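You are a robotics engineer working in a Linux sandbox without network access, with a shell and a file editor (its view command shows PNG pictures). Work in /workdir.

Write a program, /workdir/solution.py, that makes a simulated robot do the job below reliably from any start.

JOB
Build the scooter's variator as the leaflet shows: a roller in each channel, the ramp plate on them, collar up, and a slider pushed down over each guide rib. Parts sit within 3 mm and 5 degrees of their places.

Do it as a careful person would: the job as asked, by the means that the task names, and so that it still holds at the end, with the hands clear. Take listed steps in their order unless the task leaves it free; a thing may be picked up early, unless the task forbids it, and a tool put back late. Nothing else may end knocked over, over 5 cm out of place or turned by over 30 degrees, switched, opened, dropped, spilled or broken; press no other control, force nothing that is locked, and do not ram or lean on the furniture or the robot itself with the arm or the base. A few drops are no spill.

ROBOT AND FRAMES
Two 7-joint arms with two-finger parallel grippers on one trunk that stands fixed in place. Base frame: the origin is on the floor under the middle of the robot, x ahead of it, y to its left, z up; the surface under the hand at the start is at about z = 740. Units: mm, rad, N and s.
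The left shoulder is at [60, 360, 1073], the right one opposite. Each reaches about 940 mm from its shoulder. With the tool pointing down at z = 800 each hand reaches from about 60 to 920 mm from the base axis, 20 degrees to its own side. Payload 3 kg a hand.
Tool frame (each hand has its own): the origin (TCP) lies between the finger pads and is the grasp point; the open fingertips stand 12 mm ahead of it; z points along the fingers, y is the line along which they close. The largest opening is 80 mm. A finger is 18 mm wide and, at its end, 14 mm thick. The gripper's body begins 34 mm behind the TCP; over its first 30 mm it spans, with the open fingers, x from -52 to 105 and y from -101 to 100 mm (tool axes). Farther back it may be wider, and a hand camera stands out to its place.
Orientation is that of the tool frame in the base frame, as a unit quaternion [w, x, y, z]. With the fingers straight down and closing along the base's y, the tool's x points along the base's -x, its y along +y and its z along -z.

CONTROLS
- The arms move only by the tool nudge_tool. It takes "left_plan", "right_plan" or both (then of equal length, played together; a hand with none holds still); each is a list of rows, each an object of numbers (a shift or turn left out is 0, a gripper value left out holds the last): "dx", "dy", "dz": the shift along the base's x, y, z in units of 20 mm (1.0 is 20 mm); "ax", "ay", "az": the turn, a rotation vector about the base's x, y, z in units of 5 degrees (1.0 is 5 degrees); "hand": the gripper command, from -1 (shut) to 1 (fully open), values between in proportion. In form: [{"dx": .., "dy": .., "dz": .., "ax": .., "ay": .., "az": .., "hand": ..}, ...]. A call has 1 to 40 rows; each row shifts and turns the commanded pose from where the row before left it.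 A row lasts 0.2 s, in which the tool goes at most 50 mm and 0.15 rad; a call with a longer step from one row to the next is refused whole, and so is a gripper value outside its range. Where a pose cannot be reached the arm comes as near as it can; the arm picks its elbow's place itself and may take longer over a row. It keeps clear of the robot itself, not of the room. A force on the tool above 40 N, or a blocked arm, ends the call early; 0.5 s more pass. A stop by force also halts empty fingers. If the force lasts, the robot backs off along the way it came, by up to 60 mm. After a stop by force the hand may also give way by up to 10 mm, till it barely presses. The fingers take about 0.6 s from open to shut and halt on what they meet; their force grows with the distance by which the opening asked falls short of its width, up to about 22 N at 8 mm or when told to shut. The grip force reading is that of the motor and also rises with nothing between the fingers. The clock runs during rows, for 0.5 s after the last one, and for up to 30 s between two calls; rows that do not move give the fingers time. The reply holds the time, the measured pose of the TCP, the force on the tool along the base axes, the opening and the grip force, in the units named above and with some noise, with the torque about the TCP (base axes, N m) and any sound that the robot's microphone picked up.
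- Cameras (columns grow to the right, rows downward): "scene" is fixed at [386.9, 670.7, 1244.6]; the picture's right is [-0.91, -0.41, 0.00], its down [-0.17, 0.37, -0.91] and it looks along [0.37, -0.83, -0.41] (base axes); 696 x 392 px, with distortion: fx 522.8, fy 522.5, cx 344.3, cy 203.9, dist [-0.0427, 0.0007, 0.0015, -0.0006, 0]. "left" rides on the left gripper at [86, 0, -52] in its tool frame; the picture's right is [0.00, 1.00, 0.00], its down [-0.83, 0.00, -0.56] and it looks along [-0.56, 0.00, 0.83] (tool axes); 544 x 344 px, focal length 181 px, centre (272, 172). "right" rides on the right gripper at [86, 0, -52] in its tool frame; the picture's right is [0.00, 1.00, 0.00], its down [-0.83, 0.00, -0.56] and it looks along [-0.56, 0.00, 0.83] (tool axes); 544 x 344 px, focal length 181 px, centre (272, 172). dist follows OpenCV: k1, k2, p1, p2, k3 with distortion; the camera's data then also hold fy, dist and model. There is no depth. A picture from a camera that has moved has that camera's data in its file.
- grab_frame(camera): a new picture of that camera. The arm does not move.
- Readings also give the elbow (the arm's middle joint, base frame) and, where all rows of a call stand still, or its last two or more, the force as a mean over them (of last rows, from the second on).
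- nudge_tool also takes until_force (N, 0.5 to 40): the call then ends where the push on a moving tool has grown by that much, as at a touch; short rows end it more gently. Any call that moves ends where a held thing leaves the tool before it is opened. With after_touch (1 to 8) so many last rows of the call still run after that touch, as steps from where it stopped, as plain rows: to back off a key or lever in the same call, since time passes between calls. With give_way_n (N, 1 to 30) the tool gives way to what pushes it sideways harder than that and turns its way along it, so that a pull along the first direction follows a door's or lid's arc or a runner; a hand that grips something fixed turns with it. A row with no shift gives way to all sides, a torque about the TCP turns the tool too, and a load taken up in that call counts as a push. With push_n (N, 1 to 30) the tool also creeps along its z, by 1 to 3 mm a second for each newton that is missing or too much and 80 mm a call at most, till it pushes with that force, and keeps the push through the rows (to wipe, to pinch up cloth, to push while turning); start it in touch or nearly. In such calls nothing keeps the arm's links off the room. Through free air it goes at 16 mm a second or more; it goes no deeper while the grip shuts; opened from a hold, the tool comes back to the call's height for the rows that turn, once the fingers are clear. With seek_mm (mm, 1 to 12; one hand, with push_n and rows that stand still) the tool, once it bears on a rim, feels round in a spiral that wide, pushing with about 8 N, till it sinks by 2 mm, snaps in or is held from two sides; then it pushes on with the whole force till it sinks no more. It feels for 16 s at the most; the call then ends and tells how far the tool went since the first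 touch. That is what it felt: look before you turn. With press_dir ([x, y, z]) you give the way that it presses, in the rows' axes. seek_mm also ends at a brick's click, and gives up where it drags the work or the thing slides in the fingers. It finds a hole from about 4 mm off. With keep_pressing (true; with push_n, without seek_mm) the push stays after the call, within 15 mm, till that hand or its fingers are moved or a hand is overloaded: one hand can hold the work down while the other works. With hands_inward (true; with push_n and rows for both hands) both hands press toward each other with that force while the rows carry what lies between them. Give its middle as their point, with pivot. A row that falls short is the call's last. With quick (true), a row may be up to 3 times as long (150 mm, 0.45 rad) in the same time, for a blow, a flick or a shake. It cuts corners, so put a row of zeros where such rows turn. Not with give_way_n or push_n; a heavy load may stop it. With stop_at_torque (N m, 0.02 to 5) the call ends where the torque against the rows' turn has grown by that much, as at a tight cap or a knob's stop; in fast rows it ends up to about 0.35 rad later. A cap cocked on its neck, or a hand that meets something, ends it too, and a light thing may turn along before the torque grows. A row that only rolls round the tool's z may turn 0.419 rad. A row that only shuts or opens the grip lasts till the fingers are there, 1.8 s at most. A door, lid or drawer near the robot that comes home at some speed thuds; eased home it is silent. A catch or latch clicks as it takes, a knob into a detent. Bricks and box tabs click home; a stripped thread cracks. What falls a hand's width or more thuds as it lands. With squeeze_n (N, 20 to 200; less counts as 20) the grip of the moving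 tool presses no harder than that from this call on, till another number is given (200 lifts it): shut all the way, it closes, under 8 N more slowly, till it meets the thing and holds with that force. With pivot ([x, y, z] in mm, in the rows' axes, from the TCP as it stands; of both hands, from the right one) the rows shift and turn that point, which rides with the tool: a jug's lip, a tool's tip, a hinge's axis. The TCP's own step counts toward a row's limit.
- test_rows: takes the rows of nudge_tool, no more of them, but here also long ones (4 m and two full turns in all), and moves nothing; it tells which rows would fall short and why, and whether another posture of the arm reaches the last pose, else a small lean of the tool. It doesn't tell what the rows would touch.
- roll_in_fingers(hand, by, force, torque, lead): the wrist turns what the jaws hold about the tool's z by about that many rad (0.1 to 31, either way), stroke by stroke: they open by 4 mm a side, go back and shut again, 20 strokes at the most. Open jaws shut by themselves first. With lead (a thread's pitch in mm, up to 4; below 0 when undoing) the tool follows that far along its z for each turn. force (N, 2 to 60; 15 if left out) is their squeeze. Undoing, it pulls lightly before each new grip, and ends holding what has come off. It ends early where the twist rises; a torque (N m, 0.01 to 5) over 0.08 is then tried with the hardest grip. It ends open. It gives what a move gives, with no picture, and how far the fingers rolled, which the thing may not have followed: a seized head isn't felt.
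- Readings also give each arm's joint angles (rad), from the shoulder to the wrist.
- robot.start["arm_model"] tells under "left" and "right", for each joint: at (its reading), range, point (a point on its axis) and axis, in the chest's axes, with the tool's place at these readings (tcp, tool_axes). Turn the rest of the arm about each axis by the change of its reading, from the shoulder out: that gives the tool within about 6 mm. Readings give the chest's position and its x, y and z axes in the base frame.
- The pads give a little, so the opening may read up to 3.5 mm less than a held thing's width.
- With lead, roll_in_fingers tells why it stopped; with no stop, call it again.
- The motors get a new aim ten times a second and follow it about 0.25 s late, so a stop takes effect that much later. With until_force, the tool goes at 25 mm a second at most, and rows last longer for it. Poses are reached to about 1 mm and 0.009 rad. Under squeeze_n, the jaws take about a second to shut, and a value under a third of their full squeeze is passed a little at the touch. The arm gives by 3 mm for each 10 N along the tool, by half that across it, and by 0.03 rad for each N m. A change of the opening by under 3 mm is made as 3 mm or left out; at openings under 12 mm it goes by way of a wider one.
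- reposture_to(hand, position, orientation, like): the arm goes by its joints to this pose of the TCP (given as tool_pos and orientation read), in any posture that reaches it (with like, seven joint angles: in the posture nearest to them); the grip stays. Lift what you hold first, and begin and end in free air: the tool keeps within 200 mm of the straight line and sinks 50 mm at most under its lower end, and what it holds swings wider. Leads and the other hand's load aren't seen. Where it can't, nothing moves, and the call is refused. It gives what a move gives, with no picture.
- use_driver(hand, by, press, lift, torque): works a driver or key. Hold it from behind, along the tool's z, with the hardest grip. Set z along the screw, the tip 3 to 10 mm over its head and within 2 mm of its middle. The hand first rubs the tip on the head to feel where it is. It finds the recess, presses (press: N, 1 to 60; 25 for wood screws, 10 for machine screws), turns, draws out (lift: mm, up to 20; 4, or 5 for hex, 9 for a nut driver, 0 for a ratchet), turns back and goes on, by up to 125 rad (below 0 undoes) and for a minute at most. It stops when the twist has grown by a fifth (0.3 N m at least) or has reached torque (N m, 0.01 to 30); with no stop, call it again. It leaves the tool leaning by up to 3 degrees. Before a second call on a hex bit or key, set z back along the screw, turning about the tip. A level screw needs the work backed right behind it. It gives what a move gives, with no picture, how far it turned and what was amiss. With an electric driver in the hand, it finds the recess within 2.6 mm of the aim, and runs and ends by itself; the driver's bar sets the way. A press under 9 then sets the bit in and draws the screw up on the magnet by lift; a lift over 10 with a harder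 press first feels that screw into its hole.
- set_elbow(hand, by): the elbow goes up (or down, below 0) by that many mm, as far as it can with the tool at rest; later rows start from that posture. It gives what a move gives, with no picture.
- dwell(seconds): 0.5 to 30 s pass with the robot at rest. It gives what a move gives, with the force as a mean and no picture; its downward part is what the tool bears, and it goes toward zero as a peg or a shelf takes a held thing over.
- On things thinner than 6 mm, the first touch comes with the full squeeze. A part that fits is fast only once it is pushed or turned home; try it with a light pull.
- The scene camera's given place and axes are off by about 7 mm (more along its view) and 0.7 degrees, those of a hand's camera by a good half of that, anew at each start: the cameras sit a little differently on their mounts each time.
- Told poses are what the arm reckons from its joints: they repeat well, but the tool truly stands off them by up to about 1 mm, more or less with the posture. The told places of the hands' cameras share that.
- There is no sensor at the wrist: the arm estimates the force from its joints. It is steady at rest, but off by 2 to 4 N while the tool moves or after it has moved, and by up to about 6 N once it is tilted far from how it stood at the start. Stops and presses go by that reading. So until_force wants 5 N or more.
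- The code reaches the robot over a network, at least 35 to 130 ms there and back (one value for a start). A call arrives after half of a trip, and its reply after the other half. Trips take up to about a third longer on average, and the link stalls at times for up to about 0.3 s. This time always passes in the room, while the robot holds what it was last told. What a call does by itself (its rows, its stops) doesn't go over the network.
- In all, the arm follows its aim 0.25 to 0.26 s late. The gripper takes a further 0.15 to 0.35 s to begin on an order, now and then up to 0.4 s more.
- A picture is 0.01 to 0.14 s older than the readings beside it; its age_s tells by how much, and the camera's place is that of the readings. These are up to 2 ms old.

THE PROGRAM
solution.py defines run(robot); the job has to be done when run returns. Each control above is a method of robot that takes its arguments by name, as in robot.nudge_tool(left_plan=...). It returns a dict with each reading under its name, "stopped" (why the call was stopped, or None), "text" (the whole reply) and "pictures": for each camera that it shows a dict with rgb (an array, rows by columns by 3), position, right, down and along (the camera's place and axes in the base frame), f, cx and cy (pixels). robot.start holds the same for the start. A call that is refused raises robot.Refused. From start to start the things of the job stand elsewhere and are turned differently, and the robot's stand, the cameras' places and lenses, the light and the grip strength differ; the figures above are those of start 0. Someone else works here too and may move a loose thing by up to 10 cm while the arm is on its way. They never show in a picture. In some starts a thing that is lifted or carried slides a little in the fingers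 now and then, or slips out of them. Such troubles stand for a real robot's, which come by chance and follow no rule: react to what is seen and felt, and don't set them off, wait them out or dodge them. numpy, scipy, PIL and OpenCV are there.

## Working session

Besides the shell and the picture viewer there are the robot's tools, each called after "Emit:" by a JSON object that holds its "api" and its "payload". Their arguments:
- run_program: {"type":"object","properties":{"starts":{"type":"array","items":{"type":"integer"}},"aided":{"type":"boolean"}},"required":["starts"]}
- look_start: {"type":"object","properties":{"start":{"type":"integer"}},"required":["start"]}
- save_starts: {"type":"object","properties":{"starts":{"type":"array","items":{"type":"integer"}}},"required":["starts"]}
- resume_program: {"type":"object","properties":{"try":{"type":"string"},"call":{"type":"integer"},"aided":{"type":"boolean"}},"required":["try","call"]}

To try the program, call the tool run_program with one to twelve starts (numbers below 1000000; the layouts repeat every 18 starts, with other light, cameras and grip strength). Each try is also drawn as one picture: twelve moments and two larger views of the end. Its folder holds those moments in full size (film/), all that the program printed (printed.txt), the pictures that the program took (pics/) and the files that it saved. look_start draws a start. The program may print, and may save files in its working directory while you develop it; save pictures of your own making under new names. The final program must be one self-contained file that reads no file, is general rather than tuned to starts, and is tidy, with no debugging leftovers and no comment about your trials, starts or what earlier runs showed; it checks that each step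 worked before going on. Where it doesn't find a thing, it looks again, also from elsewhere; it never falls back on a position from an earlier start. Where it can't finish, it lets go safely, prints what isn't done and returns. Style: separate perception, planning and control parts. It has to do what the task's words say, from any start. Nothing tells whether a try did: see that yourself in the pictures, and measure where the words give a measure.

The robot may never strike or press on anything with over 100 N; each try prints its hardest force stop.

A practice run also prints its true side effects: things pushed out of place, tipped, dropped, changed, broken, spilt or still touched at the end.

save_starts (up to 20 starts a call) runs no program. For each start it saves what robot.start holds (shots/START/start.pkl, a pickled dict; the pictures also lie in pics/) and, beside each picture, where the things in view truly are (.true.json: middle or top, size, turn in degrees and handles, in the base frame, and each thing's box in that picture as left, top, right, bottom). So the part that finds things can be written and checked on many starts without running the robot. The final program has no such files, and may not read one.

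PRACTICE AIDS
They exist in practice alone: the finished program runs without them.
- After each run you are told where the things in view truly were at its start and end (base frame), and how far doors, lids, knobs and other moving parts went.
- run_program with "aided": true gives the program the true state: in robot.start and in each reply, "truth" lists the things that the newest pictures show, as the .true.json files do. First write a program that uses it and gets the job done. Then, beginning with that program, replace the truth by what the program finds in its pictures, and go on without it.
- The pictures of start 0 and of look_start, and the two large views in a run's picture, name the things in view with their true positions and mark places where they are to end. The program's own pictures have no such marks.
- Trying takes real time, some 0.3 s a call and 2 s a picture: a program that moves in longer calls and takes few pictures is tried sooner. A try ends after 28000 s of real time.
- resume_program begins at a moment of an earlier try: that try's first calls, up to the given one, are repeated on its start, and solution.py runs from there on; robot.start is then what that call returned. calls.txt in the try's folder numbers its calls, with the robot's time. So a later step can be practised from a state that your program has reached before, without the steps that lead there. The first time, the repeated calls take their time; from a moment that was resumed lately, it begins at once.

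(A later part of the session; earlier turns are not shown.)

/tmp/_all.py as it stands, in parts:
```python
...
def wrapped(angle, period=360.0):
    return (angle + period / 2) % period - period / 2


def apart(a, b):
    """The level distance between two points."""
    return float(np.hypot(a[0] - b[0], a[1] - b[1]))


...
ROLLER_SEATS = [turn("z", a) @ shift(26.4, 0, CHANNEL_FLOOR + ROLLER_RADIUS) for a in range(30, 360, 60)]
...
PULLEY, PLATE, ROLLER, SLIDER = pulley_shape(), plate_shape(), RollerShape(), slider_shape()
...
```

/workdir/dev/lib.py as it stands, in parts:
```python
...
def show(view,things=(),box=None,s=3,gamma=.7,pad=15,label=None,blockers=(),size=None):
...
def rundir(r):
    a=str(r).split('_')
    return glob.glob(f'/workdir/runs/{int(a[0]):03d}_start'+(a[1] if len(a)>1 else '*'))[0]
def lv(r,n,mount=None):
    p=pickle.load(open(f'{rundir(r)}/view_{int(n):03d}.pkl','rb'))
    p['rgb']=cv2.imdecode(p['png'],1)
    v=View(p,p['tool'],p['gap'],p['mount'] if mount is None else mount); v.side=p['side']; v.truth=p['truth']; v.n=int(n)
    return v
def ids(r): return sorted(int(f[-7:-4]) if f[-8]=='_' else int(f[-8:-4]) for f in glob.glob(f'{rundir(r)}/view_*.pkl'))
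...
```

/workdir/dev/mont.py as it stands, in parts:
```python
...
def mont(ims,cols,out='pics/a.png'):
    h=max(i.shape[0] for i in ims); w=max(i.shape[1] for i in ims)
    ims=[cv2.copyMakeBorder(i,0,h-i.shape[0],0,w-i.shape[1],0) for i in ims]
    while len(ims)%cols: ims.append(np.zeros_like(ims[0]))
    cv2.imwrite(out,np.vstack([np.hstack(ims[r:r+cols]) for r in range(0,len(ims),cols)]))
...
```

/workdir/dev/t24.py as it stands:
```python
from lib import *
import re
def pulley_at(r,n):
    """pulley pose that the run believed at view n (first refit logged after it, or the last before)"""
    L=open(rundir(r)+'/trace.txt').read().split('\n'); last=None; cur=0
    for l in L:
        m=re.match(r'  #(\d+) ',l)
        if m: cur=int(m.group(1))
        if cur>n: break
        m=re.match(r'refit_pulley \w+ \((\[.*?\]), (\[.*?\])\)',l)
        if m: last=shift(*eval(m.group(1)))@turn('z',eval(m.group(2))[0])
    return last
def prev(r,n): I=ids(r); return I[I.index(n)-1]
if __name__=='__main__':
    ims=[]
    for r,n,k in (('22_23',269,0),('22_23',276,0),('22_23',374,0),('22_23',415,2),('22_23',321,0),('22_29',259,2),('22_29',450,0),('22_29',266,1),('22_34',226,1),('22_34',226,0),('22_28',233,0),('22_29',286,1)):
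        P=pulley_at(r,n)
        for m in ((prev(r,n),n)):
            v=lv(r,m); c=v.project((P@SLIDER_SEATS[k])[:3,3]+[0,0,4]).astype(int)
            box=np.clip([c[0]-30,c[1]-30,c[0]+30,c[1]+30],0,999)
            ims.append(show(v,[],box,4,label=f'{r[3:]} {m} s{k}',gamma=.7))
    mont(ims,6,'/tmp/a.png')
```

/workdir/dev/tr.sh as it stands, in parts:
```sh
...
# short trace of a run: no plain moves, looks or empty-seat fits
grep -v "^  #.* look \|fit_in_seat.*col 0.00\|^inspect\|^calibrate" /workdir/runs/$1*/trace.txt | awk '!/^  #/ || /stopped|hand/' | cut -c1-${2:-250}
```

```bash
cd /workdir && for s in 13 7 8 17; do echo "## $s"; grep -h "look\|^refit_pulley\|^fit_in_seat plate\|^fit_in_seat slider\|^!!\|^work_down" runs/029_start$s/trace.txt | awk '/look/{l=$1; next} {print l, $0}' | sed -n '/work_down/,$p' | grep -v "slider.*col 0.0" | head -26 | cut -c1-150; done
```

```text
## 13
#235 work_down True [-0.6 -0.   0.3] 
#244 fit_in_seat plate 0 ([-0.3, 0.3, -0.1], [0.4, 0.5, 0.3]) sup 0.87 len 536 col 1.00 
#252 refit_pulley True ([768.9, -100.1, 754.6], [55.3, 0.0, 0.0]) sup 0.58 
#252 fit_in_seat plate 0 ([-0.3, 0.2, -0.3], [0.2, 0.5, 0.1]) sup 0.80 len 1437 col 0.98 
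#252 fit_in_seat slider 2 ([-1.0, 1.1, -0.2], [0.6, 6.2, 0.8]) sup 0.34 len 133 col 0.24 
#262 refit_pulley True ([768.9, -100.5, 750.9], [55.3, 0.0, 0.0]) sup 0.62 
#262 work_down False [0.3 0.2 2.9] 
#262 !! assemble the slider did not go down its rib
#279 refit_pulley True ([769.0, -100.3, 751.1], [55.4, 0.0, 0.0]) sup 0.60 
#294 refit_pulley True ([769.8, -100.4, 751.2], [54.5, 0.0, 0.0]) sup 0.38 (2.3s)
#294 fit_in_seat plate 0 ([-0.3, 0.3, 2.6], [0.5, 0.3, 0.0]) sup 0.80 len 1552 col 0.96 
#333 refit_pulley True ([769.6, -100.5, 751.7], [54.8, 0.0, 0.0]) sup 0.36 (2.4s)
#333 fit_in_seat plate 0 ([-0.1, 0.3, 2.7], [0.1, 0.1, 0.1]) sup 0.78 len 1539 col 0.99 
#364 !! plan_leg there is no way to take hold of the plate
#364 !! assemble there is no way to take hold of the plate
#373 refit_pulley True ([769.5, -100.6, 751.3], [55.4, 0.0, 0.0]) sup 0.37 (2.3s)
#373 fit_in_seat plate 0 ([-0.0, 0.1, 2.8], [-0.3, 0.2, 0.1]) sup 0.80 len 1566 col 0.98 
#398 !! plan_leg there is no way to take hold of the plate
#398 !! assemble there is no way to take hold of the plate
#407 refit_pulley True ([769.7, -100.7, 751.7], [55.3, 0.0, 0.0]) sup 0.33 (2.4s)
#407 fit_in_seat plate 0 ([0.0, 0.5, 2.7], [-0.4, -0.0, 0.1]) sup 0.74 len 1460 col 0.99 
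#434 !! plan_leg there is no way to take hold of the plate
#434 !! assemble there is no way to take hold of the plate
#443 refit_pulley True ([769.7, -100.3, 751.2], [55.3, 0.0, 0.0]) sup 0.37 (2.2s)
#443 fit_in_seat plate 0 ([-0.1, 0.1, 2.8], [-0.2, 0.4, -0.0]) sup 0.78 len 1531 col 0.98 
#470 !! plan_leg there is no way to take hold of the plate
## 7
#266 work_down True [-0.8 -0.1 -0.4] 
#277 fit_in_seat plate 0 ([-0.3, 0.2, -0.9], [0.3, -0.3, -0.6]) sup 0.68 len 331 col 1.00 
#284 refit_pulley True ([769.9, -51.4, 754.7], [60.0, 0.0, -0.0]) sup 0.42 (2.2s)
#284 fit_in_seat plate 0 ([-0.5, 0.7, -0.5], [0.1, -0.3, -0.3]) sup 0.74 len 1017 col 1.00 
#294 refit_pulley True ([769.7, -50.9, 754.9], [60.0, 0.0, -0.0]) sup 0.33 
#294 work_down True [ 0.6 -0.7 -0.5] 
#304 fit_in_seat slider 0 ([-0.3, -0.6, 0.5], [0.1, -1.8, -0.1]) sup 0.71 len 93 col 0.45 
#314 refit_pulley True ([769.4, -51.2, 754.9], [59.5, 0.0, -0.0]) sup 0.57 
#314 work_down True [-0.  -0.4  0.2] 
#325 fit_in_seat slider 1 ([0.2, 0.3, 0.8], [1.3, -0.4, -1.9]) sup 0.52 len 87 col 0.97 
#349 !! aim_at_seat the slider slipped out of the fingers
#349 !! assemble the slider slipped out of the fingers
#362 refit_pulley True ([769.3, -51.7, 754.5], [59.6, 0.0, -0.0]) sup 0.55 
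#362 fit_in_seat plate 0 ([0.3, -0.1, -0.4], [0.1, -0.3, -0.3]) sup 0.71 len 983 col 1.00 
#362 fit_in_seat slider 0 ([0.1, -0.2, 1.0], [1.3, -0.9, 1.7]) sup 0.56 len 251 col 1.00 
#362 fit_in_seat slider 1 ([0.1, 0.1, 0.2], [0.4, 0.9, -1.4]) sup 0.56 len 180 col 0.96 
#401 refit_pulley True ([768.8, -49.9, 754.5], [59.7, 0.0, -0.0]) sup 0.46 
#401 work_down True [ 0.3 -0.1 -0.4] 
#412 fit_in_seat slider 2 ([0.3, -0.1, 0.9], [1.3, 0.6, -0.7]) sup 0.65 len 110 col 0.89 
#419 refit_pulley True ([768.5, -51.2, 751.0], [59.8, 0.0, -0.0]) sup 0.35 (2.6s)
#419 fit_in_seat plate 0 ([0.9, -0.5, 3.6], [0.0, -0.2, -0.6]) sup 0.72 len 994 col 1.00 
#419 !! assemble no plate is to be had
#428 refit_pulley True ([768.5, -51.3, 750.8], [59.9, 0.0, -0.0]) sup 0.33 (2.5s)
#428 fit_in_seat plate 0 ([0.7, -0.4, 3.6], [-0.0, 0.1, -0.6]) sup 0.74 len 1049 col 1.00 
#453 !! plan_leg there is no way to take hold of the plate
#453 !! assemble there is no way to take hold of the plate
## 8
#247 work_down True [0.2 0.5 0.1] 
#256 fit_in_seat plate 0 ([0.4, -0.2, -0.4], [-0.0, 0.2, -0.3]) sup 0.78 len 439 col 1.00 
#263 refit_pulley True ([768.0, -149.7, 753.9], [58.0, -0.0, -0.0]) sup 0.39 (2.4s)
#263 fit_in_seat plate 0 ([0.6, -0.4, -0.2], [-0.2, 0.2, -0.1]) sup 0.72 len 1108 col 1.00 
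#273 refit_pulley True ([767.7, -149.0, 753.4], [57.7, -0.0, -0.0]) sup 0.64 
#273 work_down True [ 0.6  0.  -0. ] 
#288 fit_in_seat slider 2 ([-0.4, 0.3, 0.5], [0.4, -1.1, -0.8]) sup 0.73 len 119 col 0.88 
#298 refit_pulley True ([768.8, -148.6, 752.2], [57.5, -0.0, -0.0]) sup 0.31 
#298 work_down False [-0.1 -1.8  1.6] 
#298 !! assemble the slider did not go down its rib
#314 refit_pulley True ([769.3, -148.9, 753.7], [57.5, -0.0, -0.0]) sup 0.56 
#328 refit_pulley True ([768.6, -148.5, 753.7], [57.5, -0.0, -0.0]) sup 0.55 
#328 fit_in_seat plate 0 ([-0.5, 0.2, -0.2], [0.1, 0.0, 0.1]) sup 0.77 len 1198 col 1.00 
#328 fit_in_seat slider 2 ([-1.0, -0.1, 1.4], [-0.5, -1.5, -0.7]) sup 0.75 len 377 col 1.00 
#364 refit_pulley True ([769.2, -148.8, 753.4], [57.2, -0.0, -0.0]) sup 0.61 
#364 work_down True [-0.4 -1.2  0.3] 
#374 fit_in_seat slider 0 ([-0.5, -0.5, 0.4], [-0.1, -0.8, 0.1]) sup 0.81 len 114 col 0.55 
#406 refit_pulley True ([769.1, -148.8, 750.8], [57.2, -0.0, -0.0]) sup 0.38 
#406 work_down True [-0.1 -0.   1.5] 
#416 fit_in_seat slider 1 ([0.1, 0.2, 3.3], [-0.9, 0.7, -0.2]) sup 0.74 len 132 col 0.19 
#424 refit_pulley True ([769.4, -148.6, 750.2], [57.0, -0.0, -0.0]) sup 0.32 (2.4s)
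#424 fit_in_seat plate 0 ([-0.8, 0.8, 2.9], [-2.3, -0.1, 0.3]) sup 0.73 len 1176 col 0.99 
#424 !! assemble the slider does not sit in its place
#433 refit_pulley True ([769.1, -148.6, 750.4], [57.1, -0.0, -0.0]) sup 0.32 (2.4s)
#433 fit_in_seat plate 0 ([-0.7, 0.6, 2.9], [-2.4, 0.0, 0.3]) sup 0.72 len 1158 col 0.99 
#467 refit_pulley True ([768.2, -149.2, 750.0], [57.2, -0.0, -0.0]) sup 0.39 (2.1s)
## 17
#285 work_down True [ 0.3 -0.3  0.4] 
#294 fit_in_seat plate 0 ([-0.2, -0.2, -0.3], [0.2, 0.1, 0.4]) sup 0.76 len 443 col 1.00 
#301 refit_pulley True ([769.5, -49.9, 754.8], [62.0, -0.0, -0.0]) sup 0.56 
#301 fit_in_seat plate 0 ([-0.2, -0.4, -0.3], [0.0, -0.0, 0.3]) sup 0.78 len 1337 col 0.96 
#312 refit_pulley True ([769.3, -49.7, 752.3], [61.7, -0.0, -0.0]) sup 0.34 
#312 work_down True [ 0.3 -0.2  1.5] 
#323 fit_in_seat slider 1 ([-0.5, -0.0, 3.0], [-1.0, -0.8, -0.9]) sup 0.67 len 123 col 0.34 
#331 refit_pulley True ([769.5, -49.9, 751.6], [61.5, -0.0, -0.0]) sup 0.30 (2.3s)
#331 fit_in_seat plate 0 ([-0.1, -0.4, 3.3], [0.0, 0.1, 0.3]) sup 0.74 len 1481 col 0.99 
#331 !! assemble the slider does not sit in its place
#339 refit_pulley True ([769.4, -49.9, 751.3], [61.5, -0.0, -0.0]) sup 0.29 (2.1s)
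#339 fit_in_seat plate 0 ([0.0, -0.3, 3.4], [0.0, 0.1, 0.2]) sup 0.74 len 1483 col 0.99 
#373 refit_pulley True ([769.9, -49.8, 750.7], [61.7, -0.0, -0.0]) sup 0.37 (2.5s)
#373 fit_in_seat plate 0 ([-0.5, 0.4, 3.0], [-0.1, -0.1, 0.6]) sup 0.81 len 1513 col 0.81 
#404 refit_pulley True ([769.8, -48.0, 749.2], [61.6, -0.0, -0.0]) sup 0.46 (2.2s)
#404 fit_in_seat plate 0 ([-1.8, -1.0, 4.6], [-0.1, -1.5, 0.1]) sup 0.47 len 974 col 0.96 
#429 !! plan_leg there is no way to take hold of the plate
#429 !! assemble there is no way to take hold of the plate
#438 refit_pulley True ([769.2, -47.9, 747.7], [61.4, -0.0, -0.0]) sup 0.51 (2.3s)
#438 fit_in_seat plate 0 ([-0.8, -0.4, 3.1], [-0.4, -2.2, 0.5]) sup 0.36 len 681 col 0.85 
#470 refit_pulley True ([769.9, -48.1, 749.1], [61.6, -0.0, -0.0]) sup 0.45 (2.1s)
#470 fit_in_seat plate 0 ([-1.6, -0.6, 4.3], [-0.4, -1.5, 0.1]) sup 0.44 len 906 col 0.96 
#503 refit_pulley True ([769.4, -48.1, 748.1], [60.6, -0.0, -0.0]) sup 0.50 (2.2s)
#503 fit_in_seat plate 0 ([-1.7, -0.6, 4.9], [0.5, -0.7, 0.3]) sup 0.55 len 1070 col 0.83 
#531 !! assemble the plate is stuck
#545 refit_pulley True ([769.3, -48.0, 748.3], [61.8, -0.0, -0.0]) sup 0.33 (2.0s)
```

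```bash
cd /workdir && for s in 7 17; do echo "## $s"; grep -h "look\|^refit_pulley\|^fit_in_seat roller\|^!!\|^work_down\|^find_f" runs/029_start$s/trace.txt | awk '/look/{l=$1; next} {print l, $0}' | sed -n '1,/work_down/p' | cut -c1-150; done
```

```text
## 7
#99 refit_pulley True ([768.8, -50.6, 754.1], [59.9, 0.0, -0.0]) sup 0.66 
#106 fit_in_seat roller 4 ([-0.1, -0.4, -0.0], [0.3, -0.0, 0.6]) sup 0.83 len 34 col 0.50 
#118 refit_pulley True ([769.5, -51.2, 754.8], [59.8, 0.0, -0.0]) sup 0.43 
#127 fit_in_seat roller 3 ([-0.2, -0.6, 0.1], [-1.3, 0.0, 0.6]) sup 0.58 len 66 col 0.90 
#138 refit_pulley True ([769.3, -51.4, 755.6], [59.8, 0.0, -0.0]) sup 0.44 
#144 fit_in_seat roller 0 ([-0.4, 0.0, -0.1], [0.1, -0.0, 0.1]) sup 0.73 len 58 col 0.65 
#157 refit_pulley True ([768.8, -50.6, 754.0], [59.9, 0.0, -0.0]) sup 0.74 
#163 fit_in_seat roller 1 ([0.2, -0.2, -0.1], [-0.8, -0.0, -0.0]) sup 0.80 len 80 col 1.00 
#175 refit_pulley True ([769.7, -51.5, 755.1], [60.0, 0.0, -0.0]) sup 0.60 
#181 fit_in_seat roller 2 ([0.3, 0.6, -0.1], [1.9, -0.0, 0.6]) sup 0.75 len 85 col 0.98 
#214 refit_pulley True ([769.7, -51.1, 755.1], [59.9, 0.0, -0.0]) sup 0.40 
#221 fit_in_seat roller 5 ([-0.2, -0.0, -0.1], [0.9, -0.0, 0.2]) sup 0.80 len 67 col 0.96 
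#228 refit_pulley True ([769.6, -51.6, 754.9], [59.9, 0.0, -0.0]) sup 0.60 
#228 fit_in_seat roller 0 ([-0.1, 0.0, -0.1], [-5.2, 0.0, 0.4]) sup 0.56 len 146 col 0.98 
#228 fit_in_seat roller 1 ([0.2, -0.1, 0.1], [0.7, -0.0, 0.1]) sup 0.56 len 129 col 0.96 
#228 fit_in_seat roller 2 ([-0.1, 0.1, 0.0], [-0.1, 0.0, -0.3]) sup 0.50 len 104 col 0.95 
#228 fit_in_seat roller 3 ([0.1, -0.7, -0.2], [-0.9, 0.0, -0.0]) sup 0.62 len 148 col 0.98 
#228 fit_in_seat roller 4 ([0.4, 0.0, 0.0], [0.8, -0.0, 0.1]) sup 0.52 len 110 col 0.98 
#228 fit_in_seat roller 5 ([0.2, 0.0, -0.0], [-0.5, -0.0, -0.5]) sup 0.54 len 122 col 0.99 
#228 !! assemble no roller is to be had
#235 refit_pulley True ([769.6, -51.6, 754.4], [59.9, 0.0, -0.0]) sup 0.58 
#235 fit_in_seat roller 0 ([-0.6, 0.2, -0.1], [-4.2, 0.0, 0.8]) sup 0.59 len 154 col 0.98 
#235 fit_in_seat roller 1 ([0.1, -0.2, 0.1], [0.2, -0.0, 0.6]) sup 0.50 len 116 col 0.96 
#235 fit_in_seat roller 2 ([-0.2, 0.3, -0.2], [0.9, -0.0, 0.9]) sup 0.47 len 102 col 0.96 
#235 fit_in_seat roller 3 ([0.2, -0.7, -0.3], [-0.9, -0.0, -0.6]) sup 0.60 len 142 col 0.99 
#235 fit_in_seat roller 4 ([0.3, 0.0, 0.0], [0.8, 0.0, 0.1]) sup 0.58 len 124 col 0.99 
#235 fit_in_seat roller 5 ([0.3, 0.2, -0.1], [-0.3, -0.0, -0.5]) sup 0.49 len 111 col 0.99 
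#266 refit_pulley True ([769.6, -51.3, 754.9], [59.8, 0.0, -0.0]) sup 0.46 
#266 work_down True [-0.8 -0.1 -0.4] 
## 17
#93 refit_pulley True ([768.6, -49.8, 754.4], [60.0, 0.0, -0.0]) sup 0.66 
#101 fit_in_seat roller 5 ([0.4, 1.1, -0.1], [1.4, 0.0, -1.0]) sup 0.92 len 126 col 0.96 
#114 refit_pulley True ([769.6, -49.6, 755.2], [61.6, 0.0, -0.0]) sup 0.60 
#122 fit_in_seat roller 4 ([-0.1, 0.4, -0.1], [-0.2, -0.0, -0.7]) sup 0.71 len 58 col 0.67 
#134 refit_pulley True ([769.1, -49.9, 754.0], [61.7, 0.0, -0.0]) sup 0.70 
#146 fit_in_seat roller 2 ([-0.2, 0.3, -0.1], [-0.3, -0.0, -0.9]) sup 0.68 len 61 col 0.97 
#159 refit_pulley True ([769.2, -49.6, 755.4], [61.9, 0.0, -0.0]) sup 0.48 
#165 fit_in_seat roller 0 ([0.0, 0.4, -0.0], [-0.9, -0.0, -0.5]) sup 0.83 len 70 col 0.83 
#177 refit_pulley True ([769.5, -49.9, 754.2], [61.9, 0.0, -0.0]) sup 0.78 
#186 fit_in_seat roller 1 ([-0.2, -0.3, 0.0], [-0.3, -0.0, -0.5]) sup 0.88 len 87 col 1.00 
#198 refit_pulley True ([769.6, -49.4, 755.1], [62.0, 0.0, -0.0]) sup 0.61 
#204 fit_in_seat roller 3 ([-0.0, -0.3, 0.2], [-1.7, 0.0, 0.3]) sup 0.62 len 66 col 0.73 
#212 refit_pulley True ([769.5, -49.8, 755.2], [62.0, -0.0, -0.0]) sup 0.67 
#212 fit_in_seat roller 0 ([0.4, 0.0, -0.1], [-5.1, 0.0, 0.3]) sup 0.68 len 192 col 0.81 
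#212 fit_in_seat roller 1 ([-0.3, 0.1, 0.2], [0.1, 0.0, -0.1]) sup 0.59 len 132 col 0.89 
#212 fit_in_seat roller 2 ([-0.6, -0.2, 0.3], [-0.4, -0.0, -0.4]) sup 0.61 len 134 col 0.89 
#212 fit_in_seat roller 3 ([-0.1, 0.5, -0.2], [-1.4, 0.0, -0.1]) sup 0.64 len 202 col 0.80 
#212 fit_in_seat roller 4 ([-0.4, 0.4, -0.0], [1.0, 0.0, -0.5]) sup 0.61 len 151 col 0.84 
#212 fit_in_seat roller 5 ([0.3, 0.3, 0.3], [-0.5, -0.0, -1.7]) sup 0.61 len 165 col 1.00 
#212 !! assemble no roller is to be had
#220 refit_pulley True ([769.5, -49.9, 755.1], [62.0, -0.0, -0.0]) sup 0.69 
#220 fit_in_seat roller 0 ([0.5, 0.2, -0.2], [-4.9, 0.1, 1.3]) sup 0.72 len 206 col 0.81 
#220 fit_in_seat roller 1 ([-0.4, 0.0, 0.3], [0.3, -0.0, -0.1]) sup 0.60 len 133 col 0.88 
#220 fit_in_seat roller 2 ([-0.5, -0.1, 0.3], [0.4, -0.0, -0.3]) sup 0.61 len 134 col 0.89 
#220 fit_in_seat roller 3 ([-0.1, 0.4, -0.5], [0.7, -0.0, -0.3]) sup 0.73 len 230 col 0.83 
#220 fit_in_seat roller 4 ([-0.4, 0.4, 0.0], [0.9, -0.0, 0.3]) sup 0.62 len 152 col 0.84 
#220 fit_in_seat roller 5 ([0.4, 0.2, 0.2], [-1.2, -0.0, -1.3]) sup 0.64 len 172 col 0.99 
#239 find_fallen roller [([768.0, -23.9, 809.3], [92.2, -0.0, 1.1])] (2.3s)
#242 !! grip the fingers did not get hold of the roller
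#242 !! assemble the fingers did not get hold of the roller
#255 refit_pulley True ([768.8, -49.8, 754.2], [61.9, -0.0, -0.0]) sup 0.69 
#255 fit_in_seat roller 0 ([0.2, -0.0, 0.1], [-1.6, 0.0, 1.0]) sup 0.79 len 211 col 0.76 
#255 fit_in_seat roller 1 ([-0.2, 0.2, 0.1], [0.0, -0.0, -0.5]) sup 0.60 len 126 col 0.86 
#255 fit_in_seat roller 2 ([-0.4, -0.1, 0.4], [0.6, -0.0, 0.2]) sup 0.67 len 139 col 0.86 
#255 fit_in_seat roller 3 ([-0.3, 0.2, -0.1], [-0.5, 0.0, 0.6]) sup 0.73 len 185 col 0.75 
#255 fit_in_seat roller 4 ([-0.6, 0.3, 0.2], [0.6, -0.0, 0.3]) sup 0.59 len 134 col 0.84 
#255 fit_in_seat roller 5 ([0.1, 0.2, 0.3], [-0.5, -0.0, -1.0]) sup 0.64 len 157 col 1.00 
#285 refit_pulley True ([769.7, -49.6, 754.9], [61.8, -0.0, -0.0]) sup 0.42 
#285 work_down True [ 0.3 -0.3  0.4] 
```

```bash
cd /workdir/dev && cat > t40.py <<'E'
from t24 import *
ims=[]
for r,n in (('29_7',144),('29_7',228),('29_7',235),('29_17',212),('29_17',255),('29_13',226),('29_8',229)):
    I=ids(r); n=min(I,key=lambda i:abs(i-n)); v=lv(r,n)
    print(r,n,[(t['centre'],t.get('turn',t.get('turned'))) for t in v.truth if 'roller' in t['name']],[t for t in v.truth if 'pulley' in t['name']][:1])
for r,n in (('29_7',228),('29_17',212)):
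    P=pulley_at(r,n)
    for m in (prev(r,n),n):
        v=lv(r,m); ims.append(show(v,[(ROLLER,P@ROLLER_SEATS[0])],size=300,label=m,blockers=[(PULLEY,P)]))
mont(ims,4,'/tmp/a.png')
E
python t40.py
```

```text
29_7 144 [([799.0, 155.0, 768.0], None), ([792.0, -64.0, 798.0], None), ([799.0, 45.0, 768.0], None), ([769.0, -76.0, 798.0], None), ([769.0, -24.0, 798.0], None), ([719.0, 45.0, 768.0], None)] [{'name': 'variator pulley', 'centre': [769.0, -50.0, 799.0], 'size': [108.0, 108.0, 45.0], 'yaw': -90.0, 'tilt': 0, 'foot_top_z': [776.0, 821.0]}]
29_7 228 [([746.0, -37.0, 798.0], None), ([792.0, -64.0, 798.0], None), ([792.0, -37.0, 798.0], None), ([769.0, -77.0, 798.0], None), ([769.0, -24.0, 798.0], None), ([746.0, -64.0, 798.0], None)] [{'name': 'variator pulley', 'centre': [769.0, -50.0, 799.0], 'size': [108.0, 108.0, 45.0], 'yaw': -90.0, 'tilt': 0, 'foot_top_z': [776.0, 821.0]}]
29_7 235 [([746.0, -37.0, 798.0], None), ([792.0, -64.0, 798.0], None), ([792.0, -37.0, 798.0], None), ([769.0, -77.0, 798.0], None), ([769.0, -24.0, 798.0], None), ([746.0, -64.0, 798.0], None)] [{'name': 'variator pulley', 'centre': [769.0, -50.0, 799.0], 'size': [108.0, 108.0, 45.0], 'yaw': -90.0, 'tilt': 0, 'foot_top_z': [776.0, 821.0]}]
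29_17 212 [([746.0, -37.0, 798.0], None), ([747.0, -63.0, 798.0], None), ([792.0, -35.0, 798.0], None), ([792.0, -61.0, 798.0], None), ([768.0, -23.0, 798.0], None), ([771.0, -76.0, 798.0], None)] [{'name': 'variator pulley', 'centre': [769.0, -50.0, 799.0], 'size': [108.0, 108.0, 45.0], 'yaw': -88.0, 'tilt': 0, 'foot_top_z': [776.0, 821.0]}]
29_17 255 [([746.0, -37.0, 798.0], None), ([747.0, -63.0, 798.0], None), ([792.0, -35.0, 798.0], None), ([792.0, -61.0, 798.0], None), ([768.0, -23.0, 798.0], None), ([771.0, -76.0, 798.0], None)] [{'name': 'variator pulley', 'centre': [769.0, -50.0, 799.0], 'size': [108.0, 108.0, 45.0], 'yaw': -88.0, 'tilt': 0, 'foot_top_z': [776.0, 821.0]}]
29_13 225 [([747.0, -85.0, 798.0], None), ([767.0, -126.0, 798.0], None), ([791.0, -115.0, 798.0], None), ([771.0, -74.0, 798.0], None), ([793.0, -89.0, 798.0], None), ([745.0, -112.0, 798.0], None)] [{'name': 'variator pulley', 'centre': [769.0, -100.0, 799.0], 'size': [108.0, 108.0, 45.0], 'yaw': -95.0, 'tilt': 0, 'foot_top_z': [776.0, 821.0]}]
29_8 229 [([791.0, -165.0, 798.0], None), ([768.0, -177.0, 798.0], None), ([792.0, -138.0, 798.0], None), ([770.0, -125.0, 798.0], None), ([747.0, -137.0, 798.0], None), ([746.0, -164.0, 798.0], None)] [{'name': 'variator pulley', 'centre': [769.0, -151.0, 799.0], 'size': [108.0, 108.0, 45.0], 'yaw': -92.0, 'tilt': 0, 'foot_top_z': [776.0, 821.0]}]
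```

View /tmp/a.png

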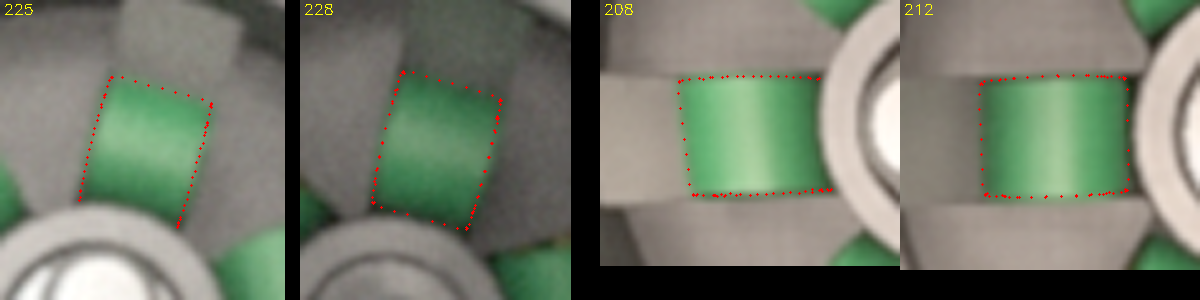

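```bash
cd /workdir/dev && cat > t41.py <<'E'
from t24 import *
for r in ('29_7','29_17','29_13','29_8','22_23','22_28','22_29','22_34'):
    L=open(rundir(r)+'/trace.txt').read().split('\n'); est={}
    for l in L:
        m=re.match(r'  #(\d+) look',l)
        if m: n=int(m.group(1))
        m=re.match(r'fit_in_seat roller (\d) \(\[.*?\], \[(\S+),',l)
        if m: est.setdefault(n,{})[int(m.group(1))]=float(m.group(2))
    for n,e in est.items():
        if len(e)<6: continue
        v=lv(r,n); P=pulley_at(r,n); py=[t for t in v.truth if 'pulley' in t['name']][0]['yaw']; row=[]
        for k in range(6):
            S=P@ROLLER_SEATS[k]; t=[t for t in v.truth if 'roller' in t['name'] and apart(t['centre'],S[:3,3])<4]
            if t: row.append((round(float(wrapped(t[0]['yaw']-py,60)),0),t[0]['tilt'],e[k]))
        print(r,n,row)
E
python t41.py
```

```text
29_7 228 [(-1.0, 90, -5.2), (0.0, 90, 0.7), (1.0, 90, -0.1), (-1.0, 90, -0.9), (0.0, 90, 0.8), (0.0, 90, -0.5)]
29_7 235 [(-1.0, 90, -4.2), (0.0, 90, 0.2), (1.0, 90, 0.9), (-1.0, 90, -0.9), (0.0, 90, 0.8), (0.0, 90, -0.3)]
29_17 212 [(0.0, 90, -5.1), (0.0, 90, 0.1), (0.0, 90, -0.4), (0.0, 90, -1.4), (0.0, 90, 1.0), (0.0, 90, -0.5)]
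29_17 220 [(0.0, 90, -4.9), (0.0, 90, 0.3), (0.0, 90, 0.4), (0.0, 90, 0.7), (0.0, 90, 0.9), (0.0, 90, -1.2)]
29_17 255 [(0.0, 90, -1.6), (0.0, 90, 0.0), (0.0, 90, 0.6), (0.0, 90, -0.5), (0.0, 90, 0.6), (0.0, 90, -0.5)]
29_13 225 [(1.0, 90, 0.7), (0.0, 90, -0.5), (0.0, 90, -0.5), (3.0, 90, 2.5), (0.0, 90, 0.9), (1.0, 90, -1.3)]
29_8 111 [(0.0, 90, 0.8)]
29_8 237 [(1.0, 90, 4.0), (0.0, 90, 1.1), (0.0, 90, -0.9), (-4.0, 90, -2.0), (0.0, 90, 0.8), (-2.0, 90, -2.6)]
22_23 201 [(0.0, 90, -0.0), (0.0, 90, 1.2), (0.0, 90, 0.4), (0.0, 90, 0.2), (0.0, 90, 0.3), (-4.0, 90, -3.9)]
22_28 206 [(1.0, 90, 0.8), (1.0, 90, 1.8), (-1.0, 90, -0.1), (1.0, 90, 0.3), (-2.0, 90, -0.4), (0.0, 90, -0.3)]
22_29 112 [(0.0, 90, -0.8)]
22_29 213 [(0.0, 90, 0.4), (1.0, 90, 0.6), (0.0, 90, -0.4), (1.0, 90, 1.0), (0.0, 90, -0.1), (-1.0, 90, -1.3)]
22_34 200 [(1.0, 90, 0.2), (1.0, 90, -0.0), (0.0, 90, -0.6), (0.0, 90, 0.7), (0.0, 90, 1.9), (1.0, 90, 0.3)]
```

```bash
cd /workdir; ls; wc -l src/*; cat build.sh; cat src/00_head* src/10_shapes*
```

```text
__pycache__
build.sh
dev
pics
runs
shots
solution.py
src
start0
   85 src/00_head.py
  242 src/10_shapes.py
  204 src/20_vision.py
  124 src/30_finding.py
  373 src/40_scene.py
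  246 src/50_planning.py
  272 src/55_routes.py
  128 src/70_control.py
  299 src/80_job.py
 1973 total
#!/bin/bash
cd /workdir
if [ "$1" = final ]; then cat src/[0-8]*.py > solution.py
elif [ "$1" = drop ]; then cat src/[0-8]*.py dev/hook.py dev/hook2.py dev/hook3.py > solution.py; echo "$2" >> solution.py
else cat src/[0-8]*.py dev/hook.py dev/hook2.py > solution.py; echo "$1" >> solution.py; fi
python -m py_compile solution.py && wc -l solution.py
"""Builds a scooter's variator: six rollers, the ramp plate and three guide sliders.

The file has five parts: the shapes of things, perception, planning, control, and the job.
Lengths are in mm and angles in degrees; a pose is a 4 x 4 matrix in the robot's base frame.
"""
import contextlib
import functools
import itertools
from dataclasses import dataclass

import cv2
import numpy as np
from scipy.optimize import linear_sum_assignment
from scipy.spatial import ConvexHull
from scipy.spatial.transform import Rotation

SIDES = ("left", "right")
UP = np.array([0.0, 0.0, 1.0])


class Setback(Exception):
    """A step did not work; the job takes stock and tries again."""


def turn(axis, degrees):
    """The pose that turns about "x", "y" or "z"."""
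    out = np.eye(4)
    out[:3, :3] = Rotation.from_euler(axis, degrees, degrees=True).as_matrix()
    return out


def shift(x=0.0, y=0.0, z=0.0):
    out = np.eye(4)
    out[:3, 3] = x, y, z
    return out


def inverse(pose):
    out = np.zeros_like(pose)
    out[..., :3, :3] = np.swapaxes(pose[..., :3, :3], -1, -2)
    out[..., :3, 3] = -np.einsum("...ji,...j->...i", pose[..., :3, :3], pose[..., :3, 3])
    out[..., 3, 3] = 1
    return out


def apply(pose, points):
    return np.asarray(points, float) @ pose[:3, :3].T + pose[:3, 3]


def moved_to(pose, position):
    out = pose.copy()
    out[:3, 3] = position
    return out


def twisted(pose, rotation_vector):
    """The pose turned about its own origin by a rotation vector (rad, base axes)."""
    out = pose.copy()
    out[:3, :3] = Rotation.from_rotvec(rotation_vector).as_matrix() @ pose[:3, :3]
    return out


def rotation_between(start, end):
    return Rotation.from_matrix(end[:3, :3] @ start[:3, :3].T).as_rotvec()


def unit(vectors):
    return vectors / (np.linalg.norm(vectors, axis=-1, keepdims=True) + 1e-12)


def angle_between(a, b):
    return np.degrees(np.arccos(np.clip(unit(a) @ unit(b), -1, 1)))


def yaw_of(pose):
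    return np.degrees(np.arctan2(pose[1, 0], pose[0, 0]))


def wrapped(angle, period=360.0):
    return (angle + period / 2) % period - period / 2


def apart(a, b):
    """The level distance between two points."""
    return float(np.hypot(a[0] - b[0], a[1] - b[1]))


# --------------------------------------------------------------------------------------
# Shapes
# --------------------------------------------------------------------------------------

def ring_points(radius, z, count=24, start=0.0, end=360.0):
    angles = np.radians(np.linspace(start, end, count, endpoint=end - start < 360))
    return np.stack([radius * np.cos(angles), radius * np.sin(angles), np.full(count, z)], 1)


def box_corners(xs, ys, zs):
    return np.array(list(itertools.product(xs, ys, zs)), float)


def ball_around(points):
    middle = (points.min(0) + points.max(0)) / 2
    return np.append(middle, np.sqrt(np.sum((points - middle) ** 2, 1).max()))


class Shape:
    """A thing's edges, as sample points with directions, and its bulk, as convex solids."""

    def __init__(self, spacing):
        self.spacing = spacing
        self.points, self.directions, self.lengths = np.zeros((0, 3)), np.zeros((0, 3)), np.zeros(0)
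        self.corners, self.planes, self.balls = [], [], np.zeros((0, 4))

    def _add(self, points, directions, length):
        self.points = np.vstack([self.points, points])
        self.directions = np.vstack([self.directions, directions])
        self.lengths = np.append(self.lengths, np.full(len(points), length / len(points)))

    def add_lines(self, *corners, at=np.eye(4)):
        corners = apply(at, corners)
        for a, b in zip(corners, corners[1:]):
            length = np.linalg.norm(b - a)
            count = max(1, round(length / self.spacing))
            self._add(a + np.outer((np.arange(count) + 0.7) / (count + 0.4), b - a),
                      np.tile(unit(b - a), (count, 1)), length)

    def add_arc(self, radius, z, start=0.0, end=360.0, at=np.eye(4)):
        length = radius * np.radians(end - start)
        points = ring_points(radius, z, max(3, round(length / self.spacing)), start, end)
        self._add(apply(at, points), unit(np.cross(UP, points)) @ at[:3, :3].T, length)

    def add_solid(self, corners, at=np.eye(4)):
        corners = apply(at, corners)
        self.corners.append(corners)
        self.planes.append(np.unique(np.round(ConvexHull(corners).equations, 5), axis=0))
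        self.balls = np.vstack([self.balls, ball_around(corners)])

    def add_cylinder(self, radius, bottom, top, at=np.eye(4)):
        self.add_solid(np.vstack([ring_points(radius, bottom), ring_points(radius, top)]), at)

    def edges(self, eye):
        return self.points, self.directions, self.lengths

    def blocks(self, points, eye, skin=0.25):
        """Which lines of sight, from the eye to these points, pass through the bulk."""
        blocked = np.zeros(len(points), bool)
        ball = ball_around(points)
        sight, offsets = eye - ball[:3], self.balls[:, :3] - ball[:3]
        offsets = offsets - np.outer(np.clip(offsets @ sight / (sight @ sight), 0, 1), sight)
        for planes in itertools.compress(self.planes, np.hypot.reduce(offsets, 1) < self.balls[:, 3] + ball[3] + 1):
            depth = points @ planes[:, :3].T + planes[:, 3] + skin
            slope = (eye - points) @ planes[:, :3].T + 1e-9
            crossing = -depth / slope
            blocked |= np.where(slope < 0, crossing, 0).max(1) < np.where(slope > 0, crossing, 1).min(1)
        return blocked


class RollerShape(Shape):
    """A cylinder along y, whose outline depends on where it is seen from."""

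    def __init__(self):
        super().__init__(1.8)
        lying = turn("x", 90)
        for s in (-1, 1):
            self.add_arc(ROLLER_RADIUS - 0.2, s * (ROLLER_LENGTH / 2 - 0.3), at=lying)
            self.add_arc(ROLLER_CORE, s * (ROLLER_LENGTH / 2 - 0.1), at=lying)
        self.add_cylinder(ROLLER_RADIUS - 0.2, 0.2 - ROLLER_LENGTH / 2, ROLLER_LENGTH / 2 - 0.2, lying)

    def edges(self, eye):
        flank = np.arctan2(eye[2], eye[0]) + np.array([-1, 1]) * np.arccos(
            min(1.0, ROLLER_RADIUS / (np.hypot(eye[0], eye[2]) + 1e-6)))
        points = [(ROLLER_RADIUS * np.cos(a), y, ROLLER_RADIUS * np.sin(a))
                  for a in flank for y in np.linspace(-5.4, 5.4, 7)]
        return (np.vstack([self.points, points]), np.vstack([self.directions, [(0, 1, 0)] * 14]),
                np.append(self.lengths, [2.0] * 14))


# The pulley's origin is on its axis, level with the board; its ribs are at 0, 120 and 240 degrees.
CHANNEL_FLOOR, CHANNEL_TOP, CHANNEL_HALF_WIDTH = 34.7, 43.55, 7.7
HUB_TOP, RIM_TOP, POST_TOP, RIB_TOP = 49.4, 55.0, 66.0, 67.0
PULLEY_RADIUS, RIM_INSIDE, RIM_OUTSIDE, PEDESTAL_RADIUS = 54.2, 46.1, 50.05, 37.0
EAVES_HEIGHT, EAVES_SLOPE = 32.8, 0.25      # the pulley's underside is a cone, which overhangs its pedestal
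ROLLER_RADIUS, ROLLER_LENGTH, ROLLER_CORE = 9.0, 14.0, 6.6
PLATE_RADIUS, PLATE_THICKNESS, COLLAR_RADIUS, COLLAR_TOP = 45.1, 3.0, 14.05, 14.6
BOARD_SIZE, BOARD_THICKNESS = (540.0, 300.0), 14.0
CRADLE_HEIGHT, PLATE_STAND_HEIGHT = 14.0, 10.0
PLATE_SEAT = CHANNEL_FLOOR + 2 * ROLLER_RADIUS
ROLLER_SEATS = [turn("z", a) @ shift(26.4, 0, CHANNEL_FLOOR + ROLLER_RADIUS) for a in range(30, 360, 60)]
SLIDER_SEATS = [turn("z", a) @ shift(38.3, 0, PLATE_SEAT + PLATE_THICKNESS) for a in (0, 120, 240)]


def pulley_shape():
    shape = Shape(3.0)
    for radius, z in ((RIM_OUTSIDE, RIM_TOP), (RIM_INSIDE, RIM_TOP), (PULLEY_RADIUS, EAVES_HEIGHT),
                      (16.9, HUB_TOP), (12.75, HUB_TOP), (5.0, POST_TOP), (7.0, POST_TOP - 2.1)):
        shape.add_arc(radius, z)
    shape.add_solid(np.vstack([ring_points(RIM_OUTSIDE, CHANNEL_FLOOR), ring_points(PULLEY_RADIUS, EAVES_HEIGHT),
                               ring_points(15, EAVES_HEIGHT - EAVES_SLOPE * (PULLEY_RADIUS - 15))]))
    shape.add_cylinder(16.9, 24, HUB_TOP)
    for corners in PEDESTAL.corners:
        shape.add_solid(corners)
    shape.add_solid(np.vstack([ring_points(7, 40), ring_points(7, POST_TOP - 2.1), ring_points(5, POST_TOP)]))
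    for start in range(0, 360, 15):
        shape.add_solid(np.vstack([ring_points(r, z, 2, start - 1, start + 16)
                                   for r in (RIM_INSIDE + 0.3, RIM_OUTSIDE) for z in (33, RIM_TOP)]))
    for angle in range(30, 360, 60):
        at, half = turn("z", angle), CHANNEL_HALF_WIDTH
        for y in (-half, half):
            shape.add_lines((17, y, CHANNEL_TOP), (38, y, CHANNEL_TOP), at=at)
            shape.add_lines((17, y, CHANNEL_FLOOR), (30.15, y, CHANNEL_FLOOR), (45.5, y, 47.6), at=at)
        shape.add_lines((30.15, -half, CHANNEL_FLOOR), (30.15, half, CHANNEL_FLOOR), at=at)
        shape.add_arc(RIM_INSIDE, 48.0, angle - 7, angle + 7)
        shape.add_arc(RIM_INSIDE, CHANNEL_TOP, angle + 13, angle + 47)
        shape.add_solid(box_corners((30.15, 46), (-half, half), [CHANNEL_FLOOR]).tolist()
                        + [(46, -half, 48), (46, half, 48)], at)
        shape.add_solid([(x, y, z) for x, y in ((2 * half, 0), (45.7, -17.5), (45.7, 17.5))
                         for z in (33, CHANNEL_TOP)], turn("z", angle + 30))
    for angle in (0, 120, 240):
        at = turn("z", angle)
        for s in (-1, 1):
            shape.add_lines((39.1, 2.05 * s, CHANNEL_TOP), (39.1, 2.05 * s, 61.5), (39.1, 0.68 * s, RIB_TOP),
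                            (47.1, 0.68 * s, RIB_TOP), (47.1, 2.05 * s, 61.5), (47.1, 2.05 * s, RIM_TOP), at=at)
        shape.add_solid(np.vstack([box_corners((39.1, 47.1), (-2.05, 2.05), (40, 61.5)),
                                   box_corners((39.1, 47.1), (-0.68, 0.68), [RIB_TOP])]), at)
    return shape


def pedestal_shape():
    shape = Shape(3.0)
    shape.add_cylinder(PEDESTAL_RADIUS, 0, 8)
    shape.add_cylinder(15, 8, 24)
    return shape


def plate_shape():
    """The origin is in the middle of the underside; the notches are at 0, 120 and 240 degrees."""
    shape, top = Shape(2.0), PLATE_THICKNESS
    for radius, z in ((COLLAR_RADIUS, COLLAR_TOP), (7.5, COLLAR_TOP), (COLLAR_RADIUS, 4.4)):
        shape.add_arc(radius, z)
    shape.add_cylinder(COLLAR_RADIUS, 0, COLLAR_TOP)
    for angle in (0, 120, 240):
        at = turn("z", angle)
        shape.add_arc(PLATE_RADIUS, top, angle + 11, angle + 109)
        shape.add_lines((44.4, -6.65, top), (33.45, -6.65, top), (33.45, 6.65, top), (44.4, 6.65, top), at=at)
        shape.add_solid(box_corners((0, 33.45), (-7.5, 7.5), (0, top)), at)
        shape.add_solid(np.vstack([np.vstack([ring_points(PLATE_RADIUS, z, 12, 8.5, 111.5), (3.84, 6.65, z)])
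                                   for z in (0, top)]), at)
    return shape


def slider_shape():
    """The origin is in the middle; the wide head is up and the slot opens toward x."""
    def outline(back, half, z):
        return [(back, -half, z), (6, -half, z), (6, -2.5, z), (0.2, -2.5, z),
                (0.2, 2.5, z), (6, 2.5, z), (6, half, z), (back, half, z), (back, -half, z)]

    shape = Shape(1.5)
    top, neck = outline(-6, 8.45, 8.5), outline(-6, 8.45, -0.1)
    foot, ankle, sole = outline(-4, 6, -0.1), outline(-4, 6, -6.1), outline(-2.5, 4.3, -8.5)
    shape.add_lines(*top)
    shape.add_lines(*sole)
    shape.add_lines(neck[6], neck[7], neck[0], neck[1])
    for i in (1, 6):
        shape.add_lines(neck[i], foot[i])
    for i in (0, 1, 6, 7):
        shape.add_lines(top[i], neck[i])
        shape.add_lines(foot[i], ankle[i], sole[i])
    for i in (2, 3, 4, 5):
        shape.add_lines(top[i], sole[i])
    for i, s in ((3, -1), (4, 1)):
        shape.add_lines(top[i], (0.2, 8.45 * s, 8.5), (0.2, 8.45 * s, -0.1))
    shape.add_solid(box_corners((-6, 0.2), (-8.45, 8.45), (-0.1, 8.5)))
    shape.add_solid(np.vstack([box_corners((-4, 0.2), (-6, 6), (-6.1, 8)),
                               box_corners((-2.5, 0.2), (-4.3, 4.3), [-8.5])]))
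    for s in (-1, 1):
        shape.add_solid(box_corners((-6, 6), (2.5 * s, 8.45 * s), (-0.1, 8.5)))
        shape.add_solid(np.vstack([box_corners((-4, 6), (2.5 * s, 6 * s), (-6.1, 8)),
                                   box_corners((-2.5, 6), (2.5 * s, 4.3 * s), [-8.5])]))
    return shape


def board_shape():
    """The origin is in the middle of the top face, which carries three pegs."""
    shape, (x, y) = Shape(10.0), np.array(BOARD_SIZE) / 2
    shape.add_lines((-x, -y, 0), (x, -y, 0), (x, y, 0), (-x, y, 0), (-x, -y, 0))
    shape.add_solid(box_corners((-x, x), (-y, y), (-BOARD_THICKNESS, 0)))
    for at in (shift(105, -61.2) @ turn("z", 90), shift(164, -65), shift(211, -65)):
        shape.add_solid(box_corners((-4.2, 4.2), (-2, 2), (0, 9)), at)
    return shape


def cradle_shape():
    """The block that a roller rests on, in the frame of that roller."""
    shape = Shape(2.0)
    shape.add_solid(box_corners((-9.8, 9.8), (-6, 6), (-CRADLE_HEIGHT, -6)))
    return shape


FINGER_LINES = (((8.3, 0.5, 9.5), (8.3, 13.5, 9.71)), ((8.5, 14.45, 9.0), (8.7, 14.53, -5.5)),
                ((8.5, 9.6, 9.0), (8.7, 9.44, -5.4)), ((-8.7, 0.4, -5.65), (-8.7, 8.5, -6.08)),
                ((8.9, 15.51, -6.12), (10.4, 25.48, -23.32), (10.4, 25.23, -33.7)),
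                ((-8.7, 7.83, -6.2), (-10.2, 16.57, -21.14), (-10.4, 11.7, -24.4), (-10.4, 11.7, -28.5)),
                ((8.9, 8.05, -6.43), (10.4, 17.46, -23.07)),
                ((10.4, 16.5, -23.35), (10.4, 11.6, -23.3), (10.4, 11.43, -33.7)))


def finger_shape(gap):
    """Both fingers, in the tool frame."""
    shape = Shape(2.0)
    for s in (-1, 1):
        at = shift(y=s * gap / 2) @ np.diag([1.0, s, 1, 1])
        for line in FINGER_LINES:
            shape.add_lines(*line, at=at)
        shape.add_solid(np.vstack([box_corners((-8.8, 8.8), (0, 14.6), (-6, 9.5)),
                                   box_corners((-6, 6), (0, 14.6), [12])]), at)
        shape.add_solid(np.vstack([box_corners((-9, 9), (8, 15.5), [-6]),
                                   box_corners((-10.5, 10.5), (11.5, 25.5), (-23, -40))]), at)
    return shape


BOARD, CRADLE, PEDESTAL = board_shape(), cradle_shape(), pedestal_shape()
PULLEY, PLATE, ROLLER, SLIDER = pulley_shape(), plate_shape(), RollerShape(), slider_shape()

# The ways a part can rest on a level surface: its turn, and the height of its origin.
SLIDER_RESTS = [shift(z=8.5), shift(z=6) @ turn("y", -90), shift(z=6) @ turn("y", 90),
                shift(z=8.5) @ turn("x", 90), shift(z=8.5) @ turn("x", -90), shift(z=8.5) @ turn("x", 180)]
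ROLLER_RESTS = [shift(z=ROLLER_RADIUS), shift(z=ROLLER_LENGTH / 2) @ turn("x", 90)]
```

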